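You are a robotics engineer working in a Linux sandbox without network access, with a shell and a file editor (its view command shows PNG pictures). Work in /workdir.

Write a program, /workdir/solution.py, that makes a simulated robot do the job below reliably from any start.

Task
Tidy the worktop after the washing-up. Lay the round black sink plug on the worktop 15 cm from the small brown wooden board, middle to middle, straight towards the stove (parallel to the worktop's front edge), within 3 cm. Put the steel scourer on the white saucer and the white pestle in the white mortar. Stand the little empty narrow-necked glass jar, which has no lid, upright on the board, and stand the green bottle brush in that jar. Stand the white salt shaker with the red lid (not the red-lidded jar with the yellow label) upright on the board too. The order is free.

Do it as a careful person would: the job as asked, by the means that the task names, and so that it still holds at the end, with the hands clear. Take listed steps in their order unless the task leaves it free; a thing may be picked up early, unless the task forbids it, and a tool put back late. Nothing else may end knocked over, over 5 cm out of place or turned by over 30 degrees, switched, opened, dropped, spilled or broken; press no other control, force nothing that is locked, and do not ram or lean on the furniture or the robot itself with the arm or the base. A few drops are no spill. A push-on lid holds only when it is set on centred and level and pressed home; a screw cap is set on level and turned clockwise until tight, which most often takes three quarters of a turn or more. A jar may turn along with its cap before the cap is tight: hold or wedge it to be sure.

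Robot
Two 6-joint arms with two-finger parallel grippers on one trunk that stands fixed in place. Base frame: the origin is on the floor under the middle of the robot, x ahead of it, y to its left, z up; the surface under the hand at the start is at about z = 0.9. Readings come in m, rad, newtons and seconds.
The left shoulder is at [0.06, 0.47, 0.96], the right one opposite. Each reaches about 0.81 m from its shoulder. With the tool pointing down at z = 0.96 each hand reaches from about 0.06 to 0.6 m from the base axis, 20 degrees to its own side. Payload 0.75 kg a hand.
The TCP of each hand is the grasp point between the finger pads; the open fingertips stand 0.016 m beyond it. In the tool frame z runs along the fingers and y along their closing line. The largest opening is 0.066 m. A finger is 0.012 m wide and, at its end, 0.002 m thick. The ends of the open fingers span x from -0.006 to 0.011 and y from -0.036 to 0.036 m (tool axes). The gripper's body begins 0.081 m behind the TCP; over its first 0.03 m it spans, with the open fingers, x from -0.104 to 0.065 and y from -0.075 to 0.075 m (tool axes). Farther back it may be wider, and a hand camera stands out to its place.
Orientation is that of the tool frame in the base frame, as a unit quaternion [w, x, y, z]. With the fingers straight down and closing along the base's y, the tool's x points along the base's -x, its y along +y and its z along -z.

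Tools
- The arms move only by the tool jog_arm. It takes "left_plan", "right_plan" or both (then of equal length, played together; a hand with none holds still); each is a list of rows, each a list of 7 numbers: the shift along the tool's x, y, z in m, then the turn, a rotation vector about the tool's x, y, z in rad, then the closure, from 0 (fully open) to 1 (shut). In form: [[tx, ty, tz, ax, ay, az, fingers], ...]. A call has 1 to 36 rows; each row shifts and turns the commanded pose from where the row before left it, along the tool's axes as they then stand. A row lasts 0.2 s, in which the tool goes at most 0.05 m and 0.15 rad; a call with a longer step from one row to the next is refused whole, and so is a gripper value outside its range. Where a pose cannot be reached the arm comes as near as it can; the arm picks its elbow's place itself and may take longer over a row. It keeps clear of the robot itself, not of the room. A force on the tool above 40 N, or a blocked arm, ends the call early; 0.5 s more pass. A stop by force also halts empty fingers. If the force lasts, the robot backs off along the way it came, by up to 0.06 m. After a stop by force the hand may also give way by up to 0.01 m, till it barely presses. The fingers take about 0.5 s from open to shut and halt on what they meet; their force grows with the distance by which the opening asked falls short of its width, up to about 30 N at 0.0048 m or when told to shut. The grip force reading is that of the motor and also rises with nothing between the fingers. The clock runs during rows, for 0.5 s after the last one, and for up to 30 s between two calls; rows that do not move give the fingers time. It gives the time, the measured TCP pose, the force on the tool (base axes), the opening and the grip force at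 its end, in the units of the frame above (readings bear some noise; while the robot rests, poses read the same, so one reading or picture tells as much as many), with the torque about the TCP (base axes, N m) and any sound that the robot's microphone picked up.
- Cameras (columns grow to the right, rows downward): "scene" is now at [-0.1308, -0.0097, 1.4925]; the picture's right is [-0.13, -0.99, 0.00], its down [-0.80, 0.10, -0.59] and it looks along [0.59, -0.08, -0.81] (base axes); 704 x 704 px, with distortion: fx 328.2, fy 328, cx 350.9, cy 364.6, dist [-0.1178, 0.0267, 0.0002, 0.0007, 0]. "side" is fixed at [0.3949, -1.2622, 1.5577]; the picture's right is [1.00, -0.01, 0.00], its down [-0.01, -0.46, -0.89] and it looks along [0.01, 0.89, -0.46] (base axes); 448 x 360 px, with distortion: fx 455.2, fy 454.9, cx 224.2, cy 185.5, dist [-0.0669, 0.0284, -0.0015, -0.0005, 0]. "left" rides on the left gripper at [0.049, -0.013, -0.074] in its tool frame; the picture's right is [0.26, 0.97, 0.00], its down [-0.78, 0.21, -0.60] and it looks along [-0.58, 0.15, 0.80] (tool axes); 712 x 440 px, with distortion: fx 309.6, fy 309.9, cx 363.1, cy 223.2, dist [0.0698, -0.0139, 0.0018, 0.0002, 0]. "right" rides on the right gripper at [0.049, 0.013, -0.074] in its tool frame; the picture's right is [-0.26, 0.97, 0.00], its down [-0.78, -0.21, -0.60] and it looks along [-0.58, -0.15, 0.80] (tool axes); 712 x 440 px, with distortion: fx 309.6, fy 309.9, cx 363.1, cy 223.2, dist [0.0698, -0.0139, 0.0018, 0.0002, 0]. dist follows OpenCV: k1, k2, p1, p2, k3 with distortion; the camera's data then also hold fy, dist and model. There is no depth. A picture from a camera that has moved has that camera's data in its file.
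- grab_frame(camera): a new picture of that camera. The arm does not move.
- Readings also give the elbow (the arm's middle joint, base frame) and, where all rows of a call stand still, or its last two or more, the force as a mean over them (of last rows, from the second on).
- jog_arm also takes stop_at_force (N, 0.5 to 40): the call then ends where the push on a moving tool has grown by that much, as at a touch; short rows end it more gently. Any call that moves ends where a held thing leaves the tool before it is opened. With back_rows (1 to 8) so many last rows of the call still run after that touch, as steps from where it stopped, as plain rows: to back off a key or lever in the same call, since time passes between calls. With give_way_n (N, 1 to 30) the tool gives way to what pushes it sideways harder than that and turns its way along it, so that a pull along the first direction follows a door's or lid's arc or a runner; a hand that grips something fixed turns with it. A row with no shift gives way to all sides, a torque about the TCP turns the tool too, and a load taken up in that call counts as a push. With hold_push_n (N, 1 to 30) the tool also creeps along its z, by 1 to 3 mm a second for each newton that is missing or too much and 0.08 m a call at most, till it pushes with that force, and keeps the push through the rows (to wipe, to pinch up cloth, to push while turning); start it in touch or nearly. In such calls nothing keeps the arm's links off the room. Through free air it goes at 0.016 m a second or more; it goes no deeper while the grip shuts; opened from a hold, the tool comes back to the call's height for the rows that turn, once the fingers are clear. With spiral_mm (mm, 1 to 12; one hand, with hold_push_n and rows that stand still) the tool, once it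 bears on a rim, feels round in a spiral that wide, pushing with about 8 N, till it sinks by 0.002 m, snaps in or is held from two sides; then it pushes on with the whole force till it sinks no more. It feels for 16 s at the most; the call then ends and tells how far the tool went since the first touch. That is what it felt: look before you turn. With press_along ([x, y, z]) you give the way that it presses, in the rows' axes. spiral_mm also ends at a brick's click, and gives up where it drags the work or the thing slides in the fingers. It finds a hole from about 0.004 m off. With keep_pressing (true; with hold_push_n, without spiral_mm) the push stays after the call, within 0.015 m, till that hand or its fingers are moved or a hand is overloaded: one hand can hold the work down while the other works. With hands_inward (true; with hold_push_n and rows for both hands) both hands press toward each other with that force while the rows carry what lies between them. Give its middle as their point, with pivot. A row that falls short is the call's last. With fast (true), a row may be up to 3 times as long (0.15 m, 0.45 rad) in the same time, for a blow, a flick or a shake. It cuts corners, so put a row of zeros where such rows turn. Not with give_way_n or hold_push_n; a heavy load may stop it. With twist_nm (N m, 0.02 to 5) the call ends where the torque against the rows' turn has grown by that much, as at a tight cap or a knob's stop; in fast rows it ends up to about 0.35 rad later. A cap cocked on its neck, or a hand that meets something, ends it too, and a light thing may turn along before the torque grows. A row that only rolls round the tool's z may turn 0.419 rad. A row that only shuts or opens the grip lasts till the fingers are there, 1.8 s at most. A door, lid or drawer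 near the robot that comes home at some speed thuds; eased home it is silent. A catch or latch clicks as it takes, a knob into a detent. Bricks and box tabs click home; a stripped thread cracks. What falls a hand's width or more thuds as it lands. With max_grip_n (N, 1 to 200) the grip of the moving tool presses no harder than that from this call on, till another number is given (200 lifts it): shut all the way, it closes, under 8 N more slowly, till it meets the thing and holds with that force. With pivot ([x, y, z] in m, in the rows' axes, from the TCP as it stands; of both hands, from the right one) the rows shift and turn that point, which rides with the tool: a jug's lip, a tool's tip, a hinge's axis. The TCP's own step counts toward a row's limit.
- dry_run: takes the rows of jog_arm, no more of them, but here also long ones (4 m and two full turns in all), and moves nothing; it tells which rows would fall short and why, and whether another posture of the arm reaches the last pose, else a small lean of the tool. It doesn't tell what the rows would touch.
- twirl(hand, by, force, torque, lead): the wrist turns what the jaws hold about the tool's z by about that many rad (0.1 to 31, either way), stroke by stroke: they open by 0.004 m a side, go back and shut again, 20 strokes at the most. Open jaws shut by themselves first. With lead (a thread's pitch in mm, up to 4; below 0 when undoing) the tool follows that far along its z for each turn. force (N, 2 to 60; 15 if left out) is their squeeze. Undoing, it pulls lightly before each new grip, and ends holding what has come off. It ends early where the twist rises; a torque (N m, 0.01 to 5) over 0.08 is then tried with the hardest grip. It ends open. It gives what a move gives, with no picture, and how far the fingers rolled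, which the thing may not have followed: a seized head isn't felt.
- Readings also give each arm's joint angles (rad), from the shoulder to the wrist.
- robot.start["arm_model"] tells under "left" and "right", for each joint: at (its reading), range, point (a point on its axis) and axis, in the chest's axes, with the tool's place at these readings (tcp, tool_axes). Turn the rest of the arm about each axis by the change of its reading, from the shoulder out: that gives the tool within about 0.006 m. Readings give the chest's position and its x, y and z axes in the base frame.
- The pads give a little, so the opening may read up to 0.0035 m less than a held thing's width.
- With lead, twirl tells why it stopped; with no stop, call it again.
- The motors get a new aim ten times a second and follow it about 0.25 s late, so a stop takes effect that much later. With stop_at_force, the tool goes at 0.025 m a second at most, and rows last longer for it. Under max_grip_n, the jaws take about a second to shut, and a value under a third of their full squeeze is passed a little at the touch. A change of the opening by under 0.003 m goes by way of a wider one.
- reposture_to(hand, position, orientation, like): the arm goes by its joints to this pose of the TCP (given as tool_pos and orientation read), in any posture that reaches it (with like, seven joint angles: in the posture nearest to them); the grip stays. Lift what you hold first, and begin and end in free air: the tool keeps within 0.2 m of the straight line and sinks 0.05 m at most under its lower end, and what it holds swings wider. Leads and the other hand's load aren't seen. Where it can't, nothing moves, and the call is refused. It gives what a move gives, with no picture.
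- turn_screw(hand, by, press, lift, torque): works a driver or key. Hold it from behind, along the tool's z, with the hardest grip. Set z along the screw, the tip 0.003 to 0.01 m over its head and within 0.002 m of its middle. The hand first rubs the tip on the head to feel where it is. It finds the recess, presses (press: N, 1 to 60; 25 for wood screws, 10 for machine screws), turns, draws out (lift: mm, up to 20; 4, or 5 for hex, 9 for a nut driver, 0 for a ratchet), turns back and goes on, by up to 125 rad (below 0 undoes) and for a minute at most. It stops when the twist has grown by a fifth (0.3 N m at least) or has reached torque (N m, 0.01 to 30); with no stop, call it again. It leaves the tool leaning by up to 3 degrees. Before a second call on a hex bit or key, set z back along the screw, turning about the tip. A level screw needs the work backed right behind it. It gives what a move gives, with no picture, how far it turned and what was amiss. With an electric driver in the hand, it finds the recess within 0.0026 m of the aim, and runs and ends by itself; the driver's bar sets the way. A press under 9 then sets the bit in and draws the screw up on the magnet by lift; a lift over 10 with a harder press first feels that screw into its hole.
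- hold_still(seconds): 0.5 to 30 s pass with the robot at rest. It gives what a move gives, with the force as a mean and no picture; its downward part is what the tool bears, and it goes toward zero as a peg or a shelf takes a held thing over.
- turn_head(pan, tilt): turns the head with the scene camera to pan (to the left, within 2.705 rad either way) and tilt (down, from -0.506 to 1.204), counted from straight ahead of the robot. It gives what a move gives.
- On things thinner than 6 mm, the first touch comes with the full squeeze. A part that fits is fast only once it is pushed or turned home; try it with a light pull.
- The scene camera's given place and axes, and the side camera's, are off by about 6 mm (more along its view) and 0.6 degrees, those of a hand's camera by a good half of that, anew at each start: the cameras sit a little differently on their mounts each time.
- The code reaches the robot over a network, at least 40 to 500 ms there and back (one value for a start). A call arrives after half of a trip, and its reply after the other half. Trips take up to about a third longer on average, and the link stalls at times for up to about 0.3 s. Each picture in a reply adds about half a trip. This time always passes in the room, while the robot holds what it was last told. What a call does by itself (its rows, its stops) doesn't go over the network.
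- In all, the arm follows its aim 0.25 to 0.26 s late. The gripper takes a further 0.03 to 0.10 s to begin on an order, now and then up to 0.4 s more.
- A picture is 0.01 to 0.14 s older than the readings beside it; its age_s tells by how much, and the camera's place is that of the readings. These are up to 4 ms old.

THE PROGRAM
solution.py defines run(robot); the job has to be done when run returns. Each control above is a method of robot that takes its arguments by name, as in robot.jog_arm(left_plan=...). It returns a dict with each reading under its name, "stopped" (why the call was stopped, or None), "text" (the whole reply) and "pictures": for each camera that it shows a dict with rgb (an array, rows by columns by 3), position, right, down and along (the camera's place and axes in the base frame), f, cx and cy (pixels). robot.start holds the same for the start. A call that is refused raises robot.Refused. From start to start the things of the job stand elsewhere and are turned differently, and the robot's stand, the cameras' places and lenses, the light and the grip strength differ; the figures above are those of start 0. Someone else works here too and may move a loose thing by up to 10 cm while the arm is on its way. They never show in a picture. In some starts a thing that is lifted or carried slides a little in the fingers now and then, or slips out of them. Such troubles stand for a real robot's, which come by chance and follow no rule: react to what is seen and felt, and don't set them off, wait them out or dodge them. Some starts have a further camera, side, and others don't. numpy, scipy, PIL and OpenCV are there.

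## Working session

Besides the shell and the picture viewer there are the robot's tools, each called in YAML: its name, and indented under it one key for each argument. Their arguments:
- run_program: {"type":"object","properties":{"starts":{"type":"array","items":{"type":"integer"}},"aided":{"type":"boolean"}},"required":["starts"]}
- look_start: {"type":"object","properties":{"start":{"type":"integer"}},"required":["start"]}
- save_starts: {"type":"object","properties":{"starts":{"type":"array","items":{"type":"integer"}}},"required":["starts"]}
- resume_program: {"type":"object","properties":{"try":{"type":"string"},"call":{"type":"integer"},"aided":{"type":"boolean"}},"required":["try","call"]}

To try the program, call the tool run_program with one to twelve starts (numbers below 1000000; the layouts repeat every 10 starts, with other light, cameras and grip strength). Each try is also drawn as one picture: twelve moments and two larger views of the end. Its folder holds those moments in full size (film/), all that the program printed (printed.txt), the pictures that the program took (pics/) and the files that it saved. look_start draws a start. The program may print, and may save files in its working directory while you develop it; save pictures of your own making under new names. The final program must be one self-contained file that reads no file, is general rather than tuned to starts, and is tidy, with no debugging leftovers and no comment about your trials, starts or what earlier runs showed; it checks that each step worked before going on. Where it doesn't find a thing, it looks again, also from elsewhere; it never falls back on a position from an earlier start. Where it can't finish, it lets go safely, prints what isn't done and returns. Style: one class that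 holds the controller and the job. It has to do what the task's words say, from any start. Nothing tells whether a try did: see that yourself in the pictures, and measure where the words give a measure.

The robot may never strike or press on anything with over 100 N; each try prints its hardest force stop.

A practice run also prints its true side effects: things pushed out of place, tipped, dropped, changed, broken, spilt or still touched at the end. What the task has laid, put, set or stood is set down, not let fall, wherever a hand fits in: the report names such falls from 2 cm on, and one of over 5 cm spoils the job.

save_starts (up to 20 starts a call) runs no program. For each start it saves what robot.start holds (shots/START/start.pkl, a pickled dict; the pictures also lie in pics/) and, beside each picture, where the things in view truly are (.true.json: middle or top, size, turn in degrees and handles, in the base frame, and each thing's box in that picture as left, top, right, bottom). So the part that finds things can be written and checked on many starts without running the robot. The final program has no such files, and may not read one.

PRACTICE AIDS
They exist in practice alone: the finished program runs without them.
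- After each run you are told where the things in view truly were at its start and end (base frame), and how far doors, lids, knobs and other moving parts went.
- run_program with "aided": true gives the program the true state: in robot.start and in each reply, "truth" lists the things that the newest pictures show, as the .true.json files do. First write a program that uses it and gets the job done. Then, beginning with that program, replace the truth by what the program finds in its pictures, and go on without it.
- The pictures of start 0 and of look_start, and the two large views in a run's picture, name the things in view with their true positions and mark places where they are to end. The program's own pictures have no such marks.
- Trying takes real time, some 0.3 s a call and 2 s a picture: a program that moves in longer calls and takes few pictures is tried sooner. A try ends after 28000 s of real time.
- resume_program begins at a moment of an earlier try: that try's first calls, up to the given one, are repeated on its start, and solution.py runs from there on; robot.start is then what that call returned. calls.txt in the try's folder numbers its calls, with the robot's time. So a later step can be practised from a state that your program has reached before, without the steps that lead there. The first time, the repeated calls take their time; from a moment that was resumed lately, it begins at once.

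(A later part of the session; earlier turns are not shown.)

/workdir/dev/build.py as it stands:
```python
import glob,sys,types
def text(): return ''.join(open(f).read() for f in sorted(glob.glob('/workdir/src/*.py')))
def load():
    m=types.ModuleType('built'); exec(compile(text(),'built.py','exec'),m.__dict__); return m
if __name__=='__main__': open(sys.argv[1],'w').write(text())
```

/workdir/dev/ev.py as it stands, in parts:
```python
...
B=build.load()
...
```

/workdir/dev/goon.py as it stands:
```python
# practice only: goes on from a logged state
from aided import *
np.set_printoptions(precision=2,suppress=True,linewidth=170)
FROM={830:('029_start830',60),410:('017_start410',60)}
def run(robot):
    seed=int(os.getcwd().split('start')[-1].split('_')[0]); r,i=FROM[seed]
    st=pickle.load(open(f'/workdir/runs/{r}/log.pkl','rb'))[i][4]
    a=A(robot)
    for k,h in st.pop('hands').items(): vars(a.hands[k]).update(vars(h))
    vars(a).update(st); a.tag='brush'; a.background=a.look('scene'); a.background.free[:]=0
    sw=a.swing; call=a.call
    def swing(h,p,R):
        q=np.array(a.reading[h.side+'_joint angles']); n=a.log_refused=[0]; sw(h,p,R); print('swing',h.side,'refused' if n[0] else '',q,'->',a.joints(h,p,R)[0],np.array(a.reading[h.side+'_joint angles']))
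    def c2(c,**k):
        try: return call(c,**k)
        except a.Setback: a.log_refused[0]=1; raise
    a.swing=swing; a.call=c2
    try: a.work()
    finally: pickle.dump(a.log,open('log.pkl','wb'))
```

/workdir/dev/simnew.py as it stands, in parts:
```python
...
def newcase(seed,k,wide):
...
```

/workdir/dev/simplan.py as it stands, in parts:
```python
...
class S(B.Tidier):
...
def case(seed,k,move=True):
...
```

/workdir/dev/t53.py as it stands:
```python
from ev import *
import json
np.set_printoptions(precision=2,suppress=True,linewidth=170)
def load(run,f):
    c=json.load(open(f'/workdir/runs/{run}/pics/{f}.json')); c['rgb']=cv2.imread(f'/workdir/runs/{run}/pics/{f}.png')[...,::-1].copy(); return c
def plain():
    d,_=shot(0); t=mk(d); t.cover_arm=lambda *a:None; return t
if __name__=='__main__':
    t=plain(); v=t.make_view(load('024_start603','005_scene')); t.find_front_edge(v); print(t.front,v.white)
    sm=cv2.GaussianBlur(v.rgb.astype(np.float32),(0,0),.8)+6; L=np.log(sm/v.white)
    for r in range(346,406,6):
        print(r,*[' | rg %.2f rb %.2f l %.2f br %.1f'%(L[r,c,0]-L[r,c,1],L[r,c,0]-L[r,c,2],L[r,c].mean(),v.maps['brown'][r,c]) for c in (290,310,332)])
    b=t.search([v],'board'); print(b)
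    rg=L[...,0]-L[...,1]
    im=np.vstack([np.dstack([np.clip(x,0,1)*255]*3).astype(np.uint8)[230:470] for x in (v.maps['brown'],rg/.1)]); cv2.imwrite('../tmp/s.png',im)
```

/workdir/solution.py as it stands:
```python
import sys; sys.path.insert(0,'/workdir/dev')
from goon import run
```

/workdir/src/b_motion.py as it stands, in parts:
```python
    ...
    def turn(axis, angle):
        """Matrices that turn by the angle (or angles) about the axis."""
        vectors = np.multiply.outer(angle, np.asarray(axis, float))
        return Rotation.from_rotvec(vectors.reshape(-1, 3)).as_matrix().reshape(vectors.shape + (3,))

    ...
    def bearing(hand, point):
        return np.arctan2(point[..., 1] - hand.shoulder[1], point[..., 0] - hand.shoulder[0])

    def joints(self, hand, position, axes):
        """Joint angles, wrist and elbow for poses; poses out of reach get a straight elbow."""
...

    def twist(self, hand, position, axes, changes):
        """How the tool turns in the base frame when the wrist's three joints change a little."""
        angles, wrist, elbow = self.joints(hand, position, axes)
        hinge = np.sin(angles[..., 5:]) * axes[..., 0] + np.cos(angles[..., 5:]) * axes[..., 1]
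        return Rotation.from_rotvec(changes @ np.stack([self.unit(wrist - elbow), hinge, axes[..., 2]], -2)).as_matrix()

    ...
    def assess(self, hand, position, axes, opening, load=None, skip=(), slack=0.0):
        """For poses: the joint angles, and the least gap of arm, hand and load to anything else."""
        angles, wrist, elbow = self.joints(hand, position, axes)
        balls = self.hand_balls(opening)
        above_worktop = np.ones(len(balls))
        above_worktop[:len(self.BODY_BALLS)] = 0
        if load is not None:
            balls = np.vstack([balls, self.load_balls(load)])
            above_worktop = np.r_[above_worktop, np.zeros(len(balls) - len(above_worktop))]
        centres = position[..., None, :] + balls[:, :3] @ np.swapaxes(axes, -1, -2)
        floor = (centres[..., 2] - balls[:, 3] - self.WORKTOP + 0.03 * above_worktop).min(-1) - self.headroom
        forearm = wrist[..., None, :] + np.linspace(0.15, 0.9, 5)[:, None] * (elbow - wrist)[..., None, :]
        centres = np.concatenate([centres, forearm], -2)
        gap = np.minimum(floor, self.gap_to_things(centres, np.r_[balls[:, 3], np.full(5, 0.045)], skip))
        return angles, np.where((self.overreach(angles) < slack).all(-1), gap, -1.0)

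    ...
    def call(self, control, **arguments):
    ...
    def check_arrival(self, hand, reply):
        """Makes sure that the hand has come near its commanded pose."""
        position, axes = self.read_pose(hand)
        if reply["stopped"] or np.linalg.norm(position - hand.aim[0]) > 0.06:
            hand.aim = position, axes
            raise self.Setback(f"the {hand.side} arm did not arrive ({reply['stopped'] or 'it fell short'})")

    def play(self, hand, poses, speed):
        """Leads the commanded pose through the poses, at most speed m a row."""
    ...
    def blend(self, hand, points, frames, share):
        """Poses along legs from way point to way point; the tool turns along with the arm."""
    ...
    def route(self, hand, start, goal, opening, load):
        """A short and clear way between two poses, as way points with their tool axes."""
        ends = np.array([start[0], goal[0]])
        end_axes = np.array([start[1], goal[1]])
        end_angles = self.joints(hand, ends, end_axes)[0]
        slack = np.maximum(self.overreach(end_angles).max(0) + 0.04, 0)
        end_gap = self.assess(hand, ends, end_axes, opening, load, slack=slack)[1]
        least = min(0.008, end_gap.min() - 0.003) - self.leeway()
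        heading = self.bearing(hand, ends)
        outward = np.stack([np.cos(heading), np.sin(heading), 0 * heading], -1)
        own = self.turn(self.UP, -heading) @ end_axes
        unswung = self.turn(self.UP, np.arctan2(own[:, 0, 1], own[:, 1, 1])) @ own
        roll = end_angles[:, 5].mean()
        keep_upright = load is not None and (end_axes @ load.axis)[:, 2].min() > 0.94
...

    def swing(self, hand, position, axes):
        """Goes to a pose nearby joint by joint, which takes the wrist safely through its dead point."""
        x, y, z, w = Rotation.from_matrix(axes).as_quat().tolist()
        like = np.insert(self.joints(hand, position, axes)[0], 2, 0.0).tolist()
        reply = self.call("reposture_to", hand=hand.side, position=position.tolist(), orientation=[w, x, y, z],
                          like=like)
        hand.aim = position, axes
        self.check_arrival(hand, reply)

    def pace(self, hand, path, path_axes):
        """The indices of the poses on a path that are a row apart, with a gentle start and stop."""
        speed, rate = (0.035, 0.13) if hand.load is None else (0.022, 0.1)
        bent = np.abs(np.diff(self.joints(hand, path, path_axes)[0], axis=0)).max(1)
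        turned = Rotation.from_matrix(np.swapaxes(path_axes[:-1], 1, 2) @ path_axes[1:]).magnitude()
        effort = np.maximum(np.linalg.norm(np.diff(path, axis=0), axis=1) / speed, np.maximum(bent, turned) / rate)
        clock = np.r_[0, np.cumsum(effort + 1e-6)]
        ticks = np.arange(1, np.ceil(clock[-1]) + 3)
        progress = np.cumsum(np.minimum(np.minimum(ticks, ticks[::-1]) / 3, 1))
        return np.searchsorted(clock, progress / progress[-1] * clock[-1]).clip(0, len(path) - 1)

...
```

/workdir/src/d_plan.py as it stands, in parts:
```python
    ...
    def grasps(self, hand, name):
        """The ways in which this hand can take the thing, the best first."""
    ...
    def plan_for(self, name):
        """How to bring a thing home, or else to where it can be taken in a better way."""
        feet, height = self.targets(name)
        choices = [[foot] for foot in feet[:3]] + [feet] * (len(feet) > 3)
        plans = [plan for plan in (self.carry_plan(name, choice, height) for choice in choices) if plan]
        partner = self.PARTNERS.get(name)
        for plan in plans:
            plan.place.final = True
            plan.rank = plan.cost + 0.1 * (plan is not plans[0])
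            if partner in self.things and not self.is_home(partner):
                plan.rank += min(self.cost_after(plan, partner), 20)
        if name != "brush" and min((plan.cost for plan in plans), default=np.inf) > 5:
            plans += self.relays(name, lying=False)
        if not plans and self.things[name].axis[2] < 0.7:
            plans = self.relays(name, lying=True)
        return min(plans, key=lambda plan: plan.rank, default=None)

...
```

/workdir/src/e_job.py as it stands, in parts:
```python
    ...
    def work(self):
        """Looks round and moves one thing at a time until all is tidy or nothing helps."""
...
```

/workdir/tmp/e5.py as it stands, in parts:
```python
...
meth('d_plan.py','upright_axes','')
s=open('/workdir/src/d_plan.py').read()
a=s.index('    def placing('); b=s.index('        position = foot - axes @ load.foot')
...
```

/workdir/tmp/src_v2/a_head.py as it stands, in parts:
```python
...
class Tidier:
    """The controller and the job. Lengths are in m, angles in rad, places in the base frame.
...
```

```bash
cd /workdir && grep -n "def twist\|def swing" src/*.py && python3 - <<'E'
p='src/b_motion.py'; s=open(p).read()
old='''    def twist(self, hand, position, axes, changes):
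'''
new='''    def pose_at(self, hand, angles):
        """The pose of the hand at these joint angles."""
        pan, lean, bend, twist, pitch, roll = angles
        upper = self.turn(self.UP, pan) @ self.turn((0, 1, 0), lean + self.BEND)
        fore = upper @ self.turn((0, 1, 0), bend - self.BEND)
        axes = fore @ self.turn(self.UP, twist) @ self.turn((0, 1, 0), pitch) @ self.turn(self.UP, roll)
        return hand.shoulder + (self.UPPER_ARM * upper + self.FOREARM * fore + self.HAND * axes)[:, 2], axes

'''+old
assert s.count(old)==1; s=s.replace(old,new)
a=s.index('    def swing('); b=s.index('    def pace(')
s=s[:a]+'''    def swing(self, hand, position, axes):
        """Goes to a pose nearby joint by joint, which takes the wrist safely through its dead point.

        Where the robot finds no such way itself, it is led along one row by row.
        """
        x, y, z, w = Rotation.from_matrix(axes).as_quat().tolist()
        start, goal = np.delete(self.reading[hand.side + "_joint angles"], 2), self.joints(hand, position, axes)[0]
        try:
            reply = self.call("reposture_to", hand=hand.side, position=position.tolist(), orientation=[w, x, y, z],
                              like=np.insert(goal, 2, 0.0).tolist())
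        except self.Setback:
            way = np.linspace(start, goal, int(np.abs(goal - start).max() / 0.1) + 2)[1:]
            self.play(hand, [self.pose_at(hand, angles) for angles in way], 0.049)
        else:
            hand.aim = position, axes
            self.check_arrival(hand, reply)

'''+s[b:]
open(p,'w').write(s)
E
sed -i "s/a.background=a.look('scene'); a.background.free\[:\]=0/a.background=a.make_view(B.Tidier.grab(a,'scene')); a.background.free[:]=0/" dev/goon.py; awk 'length>120' src/*.py; cd dev && python3 - <<'E'
from ev import *
from t53 import plain
t=plain(); h=t.hands['right']; q=np.array([.64,-.68,2.35,.65,-.2,.45]); print(t.joints(h,*t.pose_at(h,q))[0]-q)
E
```

```text
src/b_motion.py:49:    def twist(self, hand, position, axes, changes):
src/b_motion.py:285:    def swing(self, hand, position, axes):
[ 0. -0.  0. -0.  0.  0.]
```

resume_program:
  try: "029_start830"
  call: 326

```text
start 830: the program ran to its end; ended at 588 s after 62 calls; force stops 0; side effects: none; picture: runs/035_start830/film.png
truly, at the start (base frame, m): sink plug middle [0.306, 0.024, 0.912], turned -10.0 degrees; worktop beside the sink top [0.39, -0.07, 0.9], turned -90.0 degrees; steel scourer middle [0.462, -0.029, 0.915], turned 158.0 degrees; saucer middle [0.361, 0.176, 0.91], turned -157.0 degrees; pestle middle [0.594, -0.138, 0.962], turned -110.0 degrees; mortar middle [0.567, 0.239, 0.933], turned 128.0 degrees; bottle brush jar middle [0.645, -0.201, 0.946], turned -115.0 degrees; small wooden board middle [0.398, -0.204, 0.906], turned -90.0 degrees; bottle brush middle [0.339, -0.44, 0.907], turned 0.0 degrees; soap bottle top [0.645, -0.201, 0.905], turned -115.0 degrees; salt shaker middle [0.595, -0.079, 0.956], turned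 -88.0 degrees; kettle lid middle [0.475, -0.539, 1.143], turned to -0.0 degrees (shut 0.0, open 82.0); salt shaker lid middle [0.595, -0.079, 1.004], turned -88.0 degrees; electric kettle middle [0.457, -0.562, 1.036], turned -128.0 degrees; pint glass middle [0.505, 0.575, 0.804], turned -90.0 degrees; kettle base middle [0.478, -0.535, 0.911], turned -128.0 degrees
truly, at the end (base frame, m): sink plug middle [0.403, -0.364, 0.912], turned -60.0 degrees; worktop beside the sink top [0.39, -0.07, 0.9], turned -90.0 degrees; steel scourer middle [0.347, 0.182, 0.92], turned 160.0 degrees; saucer middle [0.362, 0.178, 0.91], turned -157.0 degrees; pestle middle [0.553, 0.243, 0.954], turned -92.0 degrees; mortar middle [0.567, 0.239, 0.933], turned 128.0 degrees; bottle brush jar middle [0.351, -0.205, 0.958], turned -100.0 degrees; small wooden board middle [0.399, -0.203, 0.906], turned -90.0 degrees; bottle brush middle [0.346, -0.209, 1.012], turned 125.0 degrees; soap bottle top [0.351, -0.205, 0.917], turned -100.0 degrees; salt shaker middle [0.442, -0.206, 0.968], turned -91.0 degrees; kettle lid middle [0.475, -0.539, 1.143], turned to -0.0 degrees (shut 0.0, open 82.0); electric kettle middle [0.457, -0.562, 1.036], turned -128.0 degrees; kettle switch middle [0.408, -0.624, 0.938], turned to -0.0 degrees (shut 0.0, open 14.0); salt shaker lid middle [0.442, -0.206, 1.016], turned -91.0 degrees; kettle base middle [0.478, -0.535, 0.911], turned -128.0 degrees
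truly, parts that move: kettle lid turns from 0 (shut) to 82 (open) degrees: -0 at the start, -0 to -0 on the way, -0 at the end; kettle switch turns from 0 (shut) to 14 (open) degrees: -0 at the start, -0 to -0 on the way, -0 at the end
swing right refused [ 0.74 -0.91  0.    2.47 -0.98  0.25  2.1 ] -> [ 0.76 -0.8   2.51  0.78 -0.23  0.32] [ 0.77 -0.81  0.    2.51  0.82 -0.22  0.29]
swing right  [ 0.77 -1.    0.    2.65  1.04 -0.31 -1.11] -> [ 0.74 -1.09  2.54 -1.22  0.36  1.13] [ 0.74 -1.08  0.    2.56 -1.23  0.36  1.15]
The worktop is tidy.
```

resume_program:
  try: "017_start410"
  call: 292

```text
start 410: the program ran to its end; ended at 482 s after 62 calls; force stops 0; side effects: none; picture: runs/036_start410/film.png
truly, at the start (base frame, m): sink plug middle [0.306, 0.024, 0.912], turned -10.0 degrees; worktop beside the sink top [0.39, -0.07, 0.9], turned -90.0 degrees; steel scourer middle [0.462, -0.029, 0.915], turned 158.0 degrees; saucer middle [0.361, 0.176, 0.91], turned -157.0 degrees; pestle middle [0.594, -0.138, 0.962], turned -110.0 degrees; mortar middle [0.567, 0.239, 0.933], turned 128.0 degrees; bottle brush jar middle [0.645, -0.201, 0.946], turned -115.0 degrees; small wooden board middle [0.398, -0.204, 0.906], turned -90.0 degrees; bottle brush middle [0.339, -0.44, 0.907], turned 0.0 degrees; soap bottle top [0.645, -0.201, 0.905], turned -115.0 degrees; salt shaker middle [0.595, -0.079, 0.956], turned -88.0 degrees; salt shaker lid middle [0.595, -0.079, 1.004], turned -88.0 degrees; kettle lid middle [0.475, -0.539, 1.143], turned to -0.0 degrees (shut 0.0, open 82.0); electric kettle middle [0.457, -0.562, 1.036], turned -128.0 degrees; pint glass middle [0.505, 0.575, 0.804], turned -90.0 degrees; garlic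 jar lid middle [0.713, -0.087, 1.014], turned -92.0 degrees
truly, at the end (base frame, m): sink plug middle [0.402, -0.35, 0.912], turned -60.0 degrees; worktop beside the sink top [0.39, -0.07, 0.9], turned -90.0 degrees; steel scourer middle [0.352, 0.178, 0.92], turned 164.0 degrees; saucer middle [0.361, 0.177, 0.91], turned -156.0 degrees; pestle middle [0.568, 0.241, 0.974], turned -79.0 degrees; mortar middle [0.567, 0.239, 0.933], turned 128.0 degrees; bottle brush jar middle [0.353, -0.203, 0.958], turned -98.0 degrees; small wooden board middle [0.397, -0.205, 0.906], turned -90.0 degrees; bottle brush middle [0.358, -0.206, 1.012], turned 118.0 degrees; soap bottle top [0.353, -0.203, 0.917], turned -98.0 degrees; salt shaker middle [0.44, -0.205, 0.968], turned -89.0 degrees; kettle lid middle [0.475, -0.539, 1.143], turned to -0.0 degrees (shut 0.0, open 82.0); electric kettle middle [0.457, -0.562, 1.036], turned -128.0 degrees; kettle switch middle [0.408, -0.624, 0.938], turned to -0.0 degrees (shut 0.0, open 14.0); salt shaker lid middle [0.44, -0.205, 1.016], turned -89.0 degrees; kettle base middle [0.478, -0.535, 0.911], turned -128.0 degrees
truly, parts that move: kettle lid turns from 0 (shut) to 82 (open) degrees: -0 at the start, -0 to -0 on the way, -0 at the end; kettle switch turns from 0 (shut) to 14 (open) degrees: -0 at the start, -0 to -0 on the way, -0 at the end
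swing right  [ 0.76 -0.79  0.    2.38 -0.87  0.19  1.7 ] -> [ 0.68 -0.72  2.44  0.55 -0.19  0.28] [ 0.68 -0.73  0.    2.44  0.55 -0.18  0.27]
swing right  [ 0.78 -1.22  0.    2.79  1.17 -0.39 -1.35] -> [ 0.84 -1.26  2.53 -1.47  0.76  1.15] [ 0.82 -1.26  0.    2.55 -1.46  0.74  1.15]
The worktop is tidy.
```

```bash
cd /workdir && python3 dev/build.py solution.py; cat dev/simplan.py; cat dev/simnew.py; cat dev/sn.sh
```

```text
# the whole job's planning and routing without robot or pictures
from ev import *
import io,contextlib
class S(B.Tidier):
    def read_pose(s,h):
        return h.aim if hasattr(h,'aim') else super().read_pose(h)
    def width(s,h): return s.GRIPS[s.gr].width if h.closure==1 else (1-h.closure)*0.066
    def call(s,c,**k): return {'stopped':None}
    def play(s,h,poses,speed,**o):
        poses=list(poses); h.aim=poses[-1]; s.low=min([getattr(s,"low",9)]+[s.joints(h,*p)[0][2] for p in poses])
    def check_arrival(s,*a): pass
    def swing(s,h,p,a):
        h.aim=(p,a)
        if h.load: s.seq.append('~')
    def prepare(s): s.prepared=True
    def survey(s):
        for h in s.hands.values():
            if not h.load: s.park(h)
    def examine(s,h,n,r):
        if r>.02: s.things[n].foot=s.things[n].foot+s.rng.normal(0,.003,3)*[1,1,0]
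    def check_place(s,h): pass
    def sight_brush(s,*a): pass
    def touch_down(s,h,d,*most): s.shift(h,d*0.012)
    def without(s,*a): pass
    SAG=0.
    def pick(s,h,n,g): s.gr=n; s.seq.append(' %s%s%.0f'%(n[:3],h.side[0].upper(),g.cost)); super().pick(h,n,g)
    def put(s,h,p): s.seq.append('%s%.0f'%('+' if p.final else '>',p.cost)); super().put(h,p)
    def recover(s): s.seq.append('!'); super().recover()
def case(seed,k,move=True):
    rng=np.random.default_rng([seed,k]); s=k%10; T={}
    for j in range(s,40,10): d,U=shot(j); T.update(U)
    t=S(Record(start=d)); t.rng=rng; t.seq=[]; t.things,t.front=from_truth(T); what=''
    for th in t.things.values(): th.score=1
    for _ in range(200 if move else 0):
        n=rng.choice(list(NAMES)); a=rng.uniform(0,6.28); m=rng.uniform(.05,.1)*np.array([np.cos(a),np.sin(a),0]); th=t.things[n]; f=th.foot+m
        r=.085 if n=='board' else np.max(t.PROFILES[n],axis=0)[0]
        P=f+(np.linspace(0,.19,8)[:,None]*th.axis if n=='brush' else 0*m[None])+.005*UP
        if t.gap_to_things(P[None],r,[n])[0]>.005 and t.front+r<P[:,0].min() and P[:,0].max()<t.front+.47-r+.02 and f[1]<t.things['kettle'].foot[1]+.84-r: th.foot=f; what='%s %s'%(n,(m*1000).round()[:2]); break
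    off=rng.normal(0,.008,3)*[1,1,0]; t.front+=off[0]
    for th in t.things.values(): th.foot=th.foot+off+rng.normal(0,.003,3)*[1,1,0]
    return t,s,what
if __name__=='__main__':
    for k in range(int(sys.argv[2]),int(sys.argv[3])):
        t,s,what=case(int(sys.argv[1]),k,k%20>=10); o=io.StringIO(); t0=time.process_time()
        with contextlib.redirect_stdout(o): t.work()
        L=o.getvalue().strip().split('\n')
        print(k,what,"el%.2f"%t.low,''.join(t.seq),'| %.0fs'%(time.process_time()-t0),sorted(set(L)-{'The worktop is tidy.'}) or '',flush=True)
# wholly new layouts, drawn from (widened) ranges of the known ones
from simplan import *
RNG={'plug':(-125,-10,30,140),'scourer':(0,130,30,175),'pestle':(20,215,-80,195),'jar':(90,265,-165,130),'shaker':(140,305,-40,110),
     'saucer':(-80,5,235,335),'mortar':(125,265,185,365),'board':(-60,25,-145,-55)}
def prep(s):
    with s.keeping_high():
        for h in s.hands.values(): s.park(h)
        for h in s.hands.values(): s.watch(h,s.things['board'].foot+.012*UP,.36); s.park(h)
    m=s.things['board'].foot[1]+.1
    for side,d,y in (('left',.34,m),('right',.27,m)): s.look_out(s.hands[side],np.array([s.front+d,y,.95]))
    s.prepared=True
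S.prepare=prep; S.look=lambda s,c:None
def newcase(seed,k,wide):
    rng=np.random.default_rng([seed,k]); T={}
    for j in range(1,40,10): d,U=shot(j); T.update(U)
    t=S(Record(start=d)); t.rng=rng; t.seq=[]; t.things,t.front=from_truth(T)
    W=np.array([.39,.03,0]); N=np.array([rng.choice([.39,.44]+[.34,.49]*wide),rng.choice([-.12,-.07,-.02,.03,.08,.13,.18]+[-.17,.23]*wide),0])
    for th in t.things.values(): th.foot=th.foot+N-W; th.score=1
    t.front+=N[0]-W[0]
    all_=dict(t.things)
    while True:
        t.things={n:v for n,v in all_.items() if n not in RNG}; ok=True
        for n in ('board','saucer','mortar','shaker','jar','pestle','scourer','plug'):
            a=RNG[n]; r=.1 if n=='board' else np.max(t.PROFILES[n],axis=0)[0]
            for _ in range(50):
                f=N+[rng.uniform(*a[:2])/1000,rng.uniform(*a[2:])/1000,.9]
                if np.hypot(f[0]-.06,abs(f[1])-.47)<.745 and (n=='board' or t.gap_to_things((f+.005*UP)[None,None],r)[0]>.02): break
            else: ok=False
            all_[n].foot=f; t.things[n]=all_[n]
        if ok: break
    off=rng.normal(0,.008,3)*[1,1,0]; t.front+=off[0]
    for th in t.things.values(): th.foot=th.foot+off+rng.normal(0,.003,3)*[1,1,0]
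    return t,N
if __name__=='__main__':
    for k in range(int(sys.argv[2]),int(sys.argv[3])):
        t,N=newcase(int(sys.argv[1]),k,int(sys.argv[4])); o=io.StringIO(); t0=time.process_time()
        st=' '.join('%s%s'%(n[:3],str((t.things[n].foot[:2]*100).round().astype(int).tolist()).replace(' ','')) for n in RNG)
        with contextlib.redirect_stdout(o): t.work()
        L=o.getvalue().strip().split('\n'); bad=sorted(set(L)-{'The worktop is tidy.'})
        print(k,N[:2],"el%.2f"%t.low,''.join(t.seq),'| %.0fs'%(time.process_time()-t0),(bad,st) if bad else '',flush=True)
#!/bin/bash
# sn.sh seed n wide tag
cd /workdir/dev; export OMP_NUM_THREADS=1 OPENBLAS_NUM_THREADS=1; h=$(($2/2))
python3 simnew.py $1 0 $h $3 > ../tmp/$4_a.txt 2>&1 & python3 simnew.py $1 $h $2 $3 > ../tmp/$4_b.txt 2>&1; wait
cat ../tmp/$4_a.txt ../tmp/$4_b.txt > ../tmp/$4.txt; echo cases $(wc -l < ../tmp/$4.txt) undone $(grep -c "Not done" ../tmp/$4.txt) setbacks $(grep -c Setback ../tmp/$4.txt) hard $(grep -c -E "[+>RL]([4-9]|[1-9][0-9])" ../tmp/$4.txt) relays $(grep -c '>' ../tmp/$4.txt)
grep -E "Not done|Setback|Error" ../tmp/$4.txt | sed 's/Setback: there is//' | cut -c1-300
```

```bash
cd /workdir/dev && cat > t64.py <<'E'
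# how near the shoulder's axis the wrist comes, and how twisted the commanded wrist gets
from simplan import *
R=[]
old=B.Tidier.route
def route(s,h,start,goal,opening,load):
    pts,fr=old(s,h,start,goal,opening,load)
    path,pa=s.blend(h,pts,fr,np.linspace(0,1,60)); a,w,_=s.joints(h,path,pa); r=np.linalg.norm((w-h.shoulder)[:,:2],axis=1)
    gap=s.assess(h,path,pa,opening,load,slack=9)[1]
    worst=0
    for off in ((.012,.012,0),(-.012,.012,0),(.012,-.012,0),(-.012,-.012,0)):
        b=s.joints(h,path+off,pa)[0]; ok=np.abs(b[:,4])>.2
        worst=max(worst,np.abs(b[ok,3]).max())
    R.append((r.min(),min(r[0],r[-1]),worst,np.linalg.norm(np.diff(path,axis=0),axis=1).sum(),gap[20:-20].min(),load is not None,K%10))
    return pts,fr
S.route=route
for K in range(int(sys.argv[1]),20,2):
    t,s,what=case(5,K,False); o=io.StringIO()
    with contextlib.redirect_stdout(o): t.work()
    if o.getvalue().strip()!='The worktop is tidy.': print(K,o.getvalue())
pickle.dump(R,open('../tmp/r%s.pkl'%sys.argv[1],'wb'))
E
cat > t64.sh <<'E'
export OMP_NUM_THREADS=1 OPENBLAS_NUM_THREADS=1; python3 t64.py 0 & python3 t64.py 1; wait
python3 - <<'F'
import pickle,numpy as np
np.set_printoptions(precision=3,suppress=True,linewidth=170)
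R=np.array(sum([pickle.load(open('../tmp/r%d.pkl'%i,'rb')) for i in (0,1)],[]))
print(len(R),'radius pct',np.percentile(R[:,0],[0,1,3,10,50]),'ends',np.percentile(R[:,1],[0,1,3,10,50]),'twist',np.percentile(R[:,2],[50,90,97,99,100]),'len',R[:,3].mean(),'gap',np.percentile(R[:,4],[0,3,10,50]))
print(R[np.argsort(R[:,0])[:12]])
F
E
time bash t64.sh
```

```text
446 radius pct [0.073 0.107 0.121 0.167 0.171] ends [0.119 0.171 0.171 0.171 0.171] twist [0.061 0.45  0.977 1.112 1.55 ] len 0.3736809756656919 gap [0.025 0.032 0.032 0.047]
[[0.073 0.123 1.55  0.341 0.05  0.    0.   ]
 [0.078 0.119 1.514 0.272 0.042 0.    0.   ]
 [0.09  0.139 0.933 0.286 0.047 0.    4.   ]
 [0.092 0.146 0.938 0.294 0.047 0.    4.   ]
 [0.105 0.171 0.671 0.382 0.047 0.    9.   ]
 [0.109 0.171 0.666 0.34  0.047 0.    8.   ]
 [0.112 0.171 0.591 0.375 0.048 0.    2.   ]
 [0.112 0.171 0.589 0.419 0.045 0.    2.   ]
 [0.114 0.171 0.61  0.378 0.048 0.    9.   ]
 [0.119 0.171 0.62  0.351 0.048 0.    8.   ]
 [0.119 0.171 0.566 0.39  0.047 0.    1.   ]
 [0.119 0.171 0.561 0.367 0.047 0.    6.   ]]
real	1m32.025s
user	2m53.552s
sys	0m6.946s
```

```bash
cd /workdir && python3 - <<'E'
p='src/b_motion.py'; s=open(p).read()
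old='''            if load is not None:
                cost += 1.5 * (position[..., 2].max(1) - self.WORKTOP)
'''
new='''            wrist_reach = np.linalg.norm((position - self.HAND * axes[..., 2] - hand.shoulder)[..., :2], axis=-1)
            cost += 8 * np.maximum(0.15 - wrist_reach.min(1), 0)
'''+old
assert s.count(old)==1; s=s.replace(old,new)
old='''        """A short and clear way between two poses, as way points with their tool axes."""
'''
new='''        """A short and clear way between two poses, as way points with their tool axes.

        It avoids a stretched arm, and a wrist close over the shoulder, where small errors swing the arm widely.
        """
'''
assert s.count(old)==1; s=s.replace(old,new)
open(p,'w').write(s)
E
awk 'length>120' src/*.py; cd dev; time bash t64.sh; time bash sn.sh 7 40 0 v4
```

```text
446 radius pct [0.097 0.15  0.162 0.168 0.171] ends [0.119 0.171 0.171 0.171 0.171] twist [0.061 0.41  0.919 1.047 1.277] len 0.3742312105581497 gap [0.025 0.032 0.032 0.047]
[[0.097 0.119 1.046 0.349 0.036 0.    0.   ]
 [0.122 0.123 0.788 0.507 0.03  0.    0.   ]
 [0.136 0.139 0.581 0.305 0.047 0.    4.   ]
 [0.145 0.146 0.514 0.334 0.037 0.    4.   ]
 [0.15  0.183 0.731 0.344 0.036 1.    0.   ]
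 [0.15  0.171 0.521 0.404 0.047 0.    9.   ]
 [0.15  0.171 0.352 0.48  0.044 0.    5.   ]
 [0.151 0.187 0.721 0.391 0.035 1.    0.   ]
 [0.156 0.171 0.439 0.399 0.065 0.    9.   ]
 [0.159 0.171 0.401 0.369 0.06  0.    6.   ]
 [0.159 0.171 0.456 0.355 0.08  0.    8.   ]
 [0.162 0.171 0.077 0.364 0.078 0.    7.   ]]
cases 40 undone 1 setbacks 0 hard 3 relays 3
0 [0.44 0.08] el0.53  scoL0+0 pluR2+0 pesL0+0 jarR0+0 bruR1+1~ | 11s (['Not done: shaker.'], 'plu[40,17] sco[51,24] pes[54,12] jar[60,-1] sha[71,15] sau[37,33] mor[68,25] boa[44,-1]')
real	1m37.714s
user	3m1.753s
sys	0m7.611s

real	4m34.633s
user	8m17.478s
sys	0m19.924s
```

```bash
cd /workdir/dev && cat > t65.py <<'E'
from simnew import *
np.set_printoptions(precision=3,suppress=True,linewidth=170)
t,N=newcase(7,0,0)
for n,th in t.things.items(): print(n,th.foot)
h=t.hands['left']
def show():
    print('grasps',[(round(g.cost,1),round(g.tilt,1)) for g in t.grasps(h,'shaker')][:5])
    th,grip=t.things['shaker'],t.GRIPS['shaker']; point=th.foot+grip.height*UP
    for tilt in np.arange(.4,1.61,.1):
        sw=np.arange(-1.,1.01,.2); ax=t.axes(t.bearing(h,point)+sw,tilt+0*sw); pos=point-grip.depth*ax[...,2]
        way=pos[:,None]-np.linspace(0,.1,5)[:,None]*ax[:,None,:,2]; a,g=t.assess(h,way,np.broadcast_to(ax[:,None],way.shape+(3,)),.066,skip=['shaker'])
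        print('%.1f'%tilt,np.round(g.min(1)*1000).astype(int))
show()
t.things['pestle'].foot=t.things['mortar'].foot+.012*UP; show()
E
python3 t65.py
```

```text
brush [ 0.375 -0.209  0.904]
kettle [ 0.517 -0.407  0.9  ]
spice jar [0.73  0.051 0.9  ]
board [ 0.445 -0.013  0.9  ]
saucer [0.372 0.328 0.9  ]
mortar [0.68  0.249 0.9  ]
shaker [0.706 0.145 0.9  ]
jar [ 0.602 -0.006  0.9  ]
pestle [0.539 0.124 0.9  ]
scourer [0.508 0.242 0.9  ]
plug [0.396 0.165 0.9  ]
grasps []
0.4 [-1000 -1000 -1000 -1000 -1000 -1000 -1000 -1000 -1000 -1000 -1000]
0.5 [-1000 -1000 -1000 -1000 -1000 -1000 -1000 -1000 -1000 -1000 -1000]
0.6 [-1000 -1000 -1000 -1000 -1000 -1000 -1000 -1000 -1000 -1000 -1000]
0.7 [-1000 -1000 -1000 -1000 -1000 -1000 -1000 -1000 -1000 -1000 -1000]
0.8 [-1000 -1000 -1000 -1000 -1000 -1000 -1000 -1000 -1000 -1000 -1000]
0.9 [-1000 -1000 -1000 -1000   -13    -5    -6 -1000 -1000 -1000 -1000]
1.0 [-1000 -1000 -1000   -22   -16    -6    -8    -7 -1000 -1000 -1000]
1.1 [-1000 -1000   -31   -31   -16   -10   -21   -12   -16 -1000 -1000]
1.2 [-1000 -1000   -40 -1000 -1000   -15 -1000 -1000   -32 -1000 -1000]
1.3 [-1000 -1000 -1000 -1000   -19   -19   -24 -1000 -1000 -1000 -1000]
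1.4 [-1000 -1000 -1000   -33   -24   -24   -24   -21 -1000 -1000 -1000]
1.5 [-1000 -1000 -1000   -32   -32   -32   -30   -21 -1000 -1000 -1000]
1.6 [-1000 -1000   -42   -41   -41   -40   -31   -21   -41 -1000 -1000]
grasps []
0.4 [-1000 -1000 -1000 -1000 -1000 -1000 -1000 -1000 -1000 -1000 -1000]
0.5 [-1000 -1000 -1000 -1000 -1000 -1000 -1000 -1000 -1000 -1000 -1000]
0.6 [-1000 -1000 -1000 -1000 -1000 -1000 -1000 -1000 -1000 -1000 -1000]
0.7 [-1000 -1000 -1000 -1000 -1000 -1000 -1000 -1000 -1000 -1000 -1000]
0.8 [-1000 -1000 -1000 -1000 -1000 -1000 -1000 -1000 -1000 -1000 -1000]
0.9 [-1000 -1000 -1000 -1000   -18    -6    -6 -1000 -1000 -1000 -1000]
1.0 [-1000 -1000 -1000   -28   -21    -6    -8    -7 -1000 -1000 -1000]
1.1 [-1000 -1000   -31   -31   -22   -10   -10   -10    -5 -1000 -1000]
1.2 [-1000 -1000   -40 -1000 -1000   -15 -1000 -1000    -6 -1000 -1000]
1.3 [-1000 -1000 -1000 -1000   -23   -19   -19 -1000 -1000 -1000 -1000]
1.4 [-1000 -1000 -1000   -33   -24   -24   -24   -17 -1000 -1000 -1000]
1.5 [-1000 -1000 -1000   -32   -32   -32   -30   -18 -1000 -1000 -1000]
1.6 [-1000 -1000   -42   -41   -41   -40   -31   -18    -8 -1000 -1000]
```

```bash
cd /workdir && python3 - <<'E'
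p='src/d_plan.py'; s=open(p).read()
old='''        """How to bring a thing home, or else to where it can be taken in a better way."""
'''
new=old+'''        self.busy_with = name
'''
assert s.count(old)==1; open(p,'w').write(s.replace(old,new))
E
cd dev; export OMP_NUM_THREADS=1 OPENBLAS_NUM_THREADS=1; python3 simnew.py 7 0 1 0; time bash sn.sh 8 60 0 v5
```

```text
0 [0.44 0.08] el0.53  scoL0+0 pluR2+0 pesL0+0 jarR0+0 bruR1+1~ shaL6+2 | 15s 
cases 60 undone 0 setbacks 0 hard 2 relays 7
real	6m36.873s
user	12m4.691s
sys	0m27.729s
```

```bash
cd /workdir && python3 dev/build.py solution.py && cp solution.py tmp/solution_v3.py && python3 -m pyflakes solution.py 2>&1 | head; python3 -c "import ast;ast.parse(open('solution.py').read())"; awk 'length>120' solution.py | wc -l; wc -l solution.py; grep -n "open(\|pickle\|truth\|TODO\|debug" solution.py
```

```text
python3.13: No module named pyflakes
0
1557 solution.py
```

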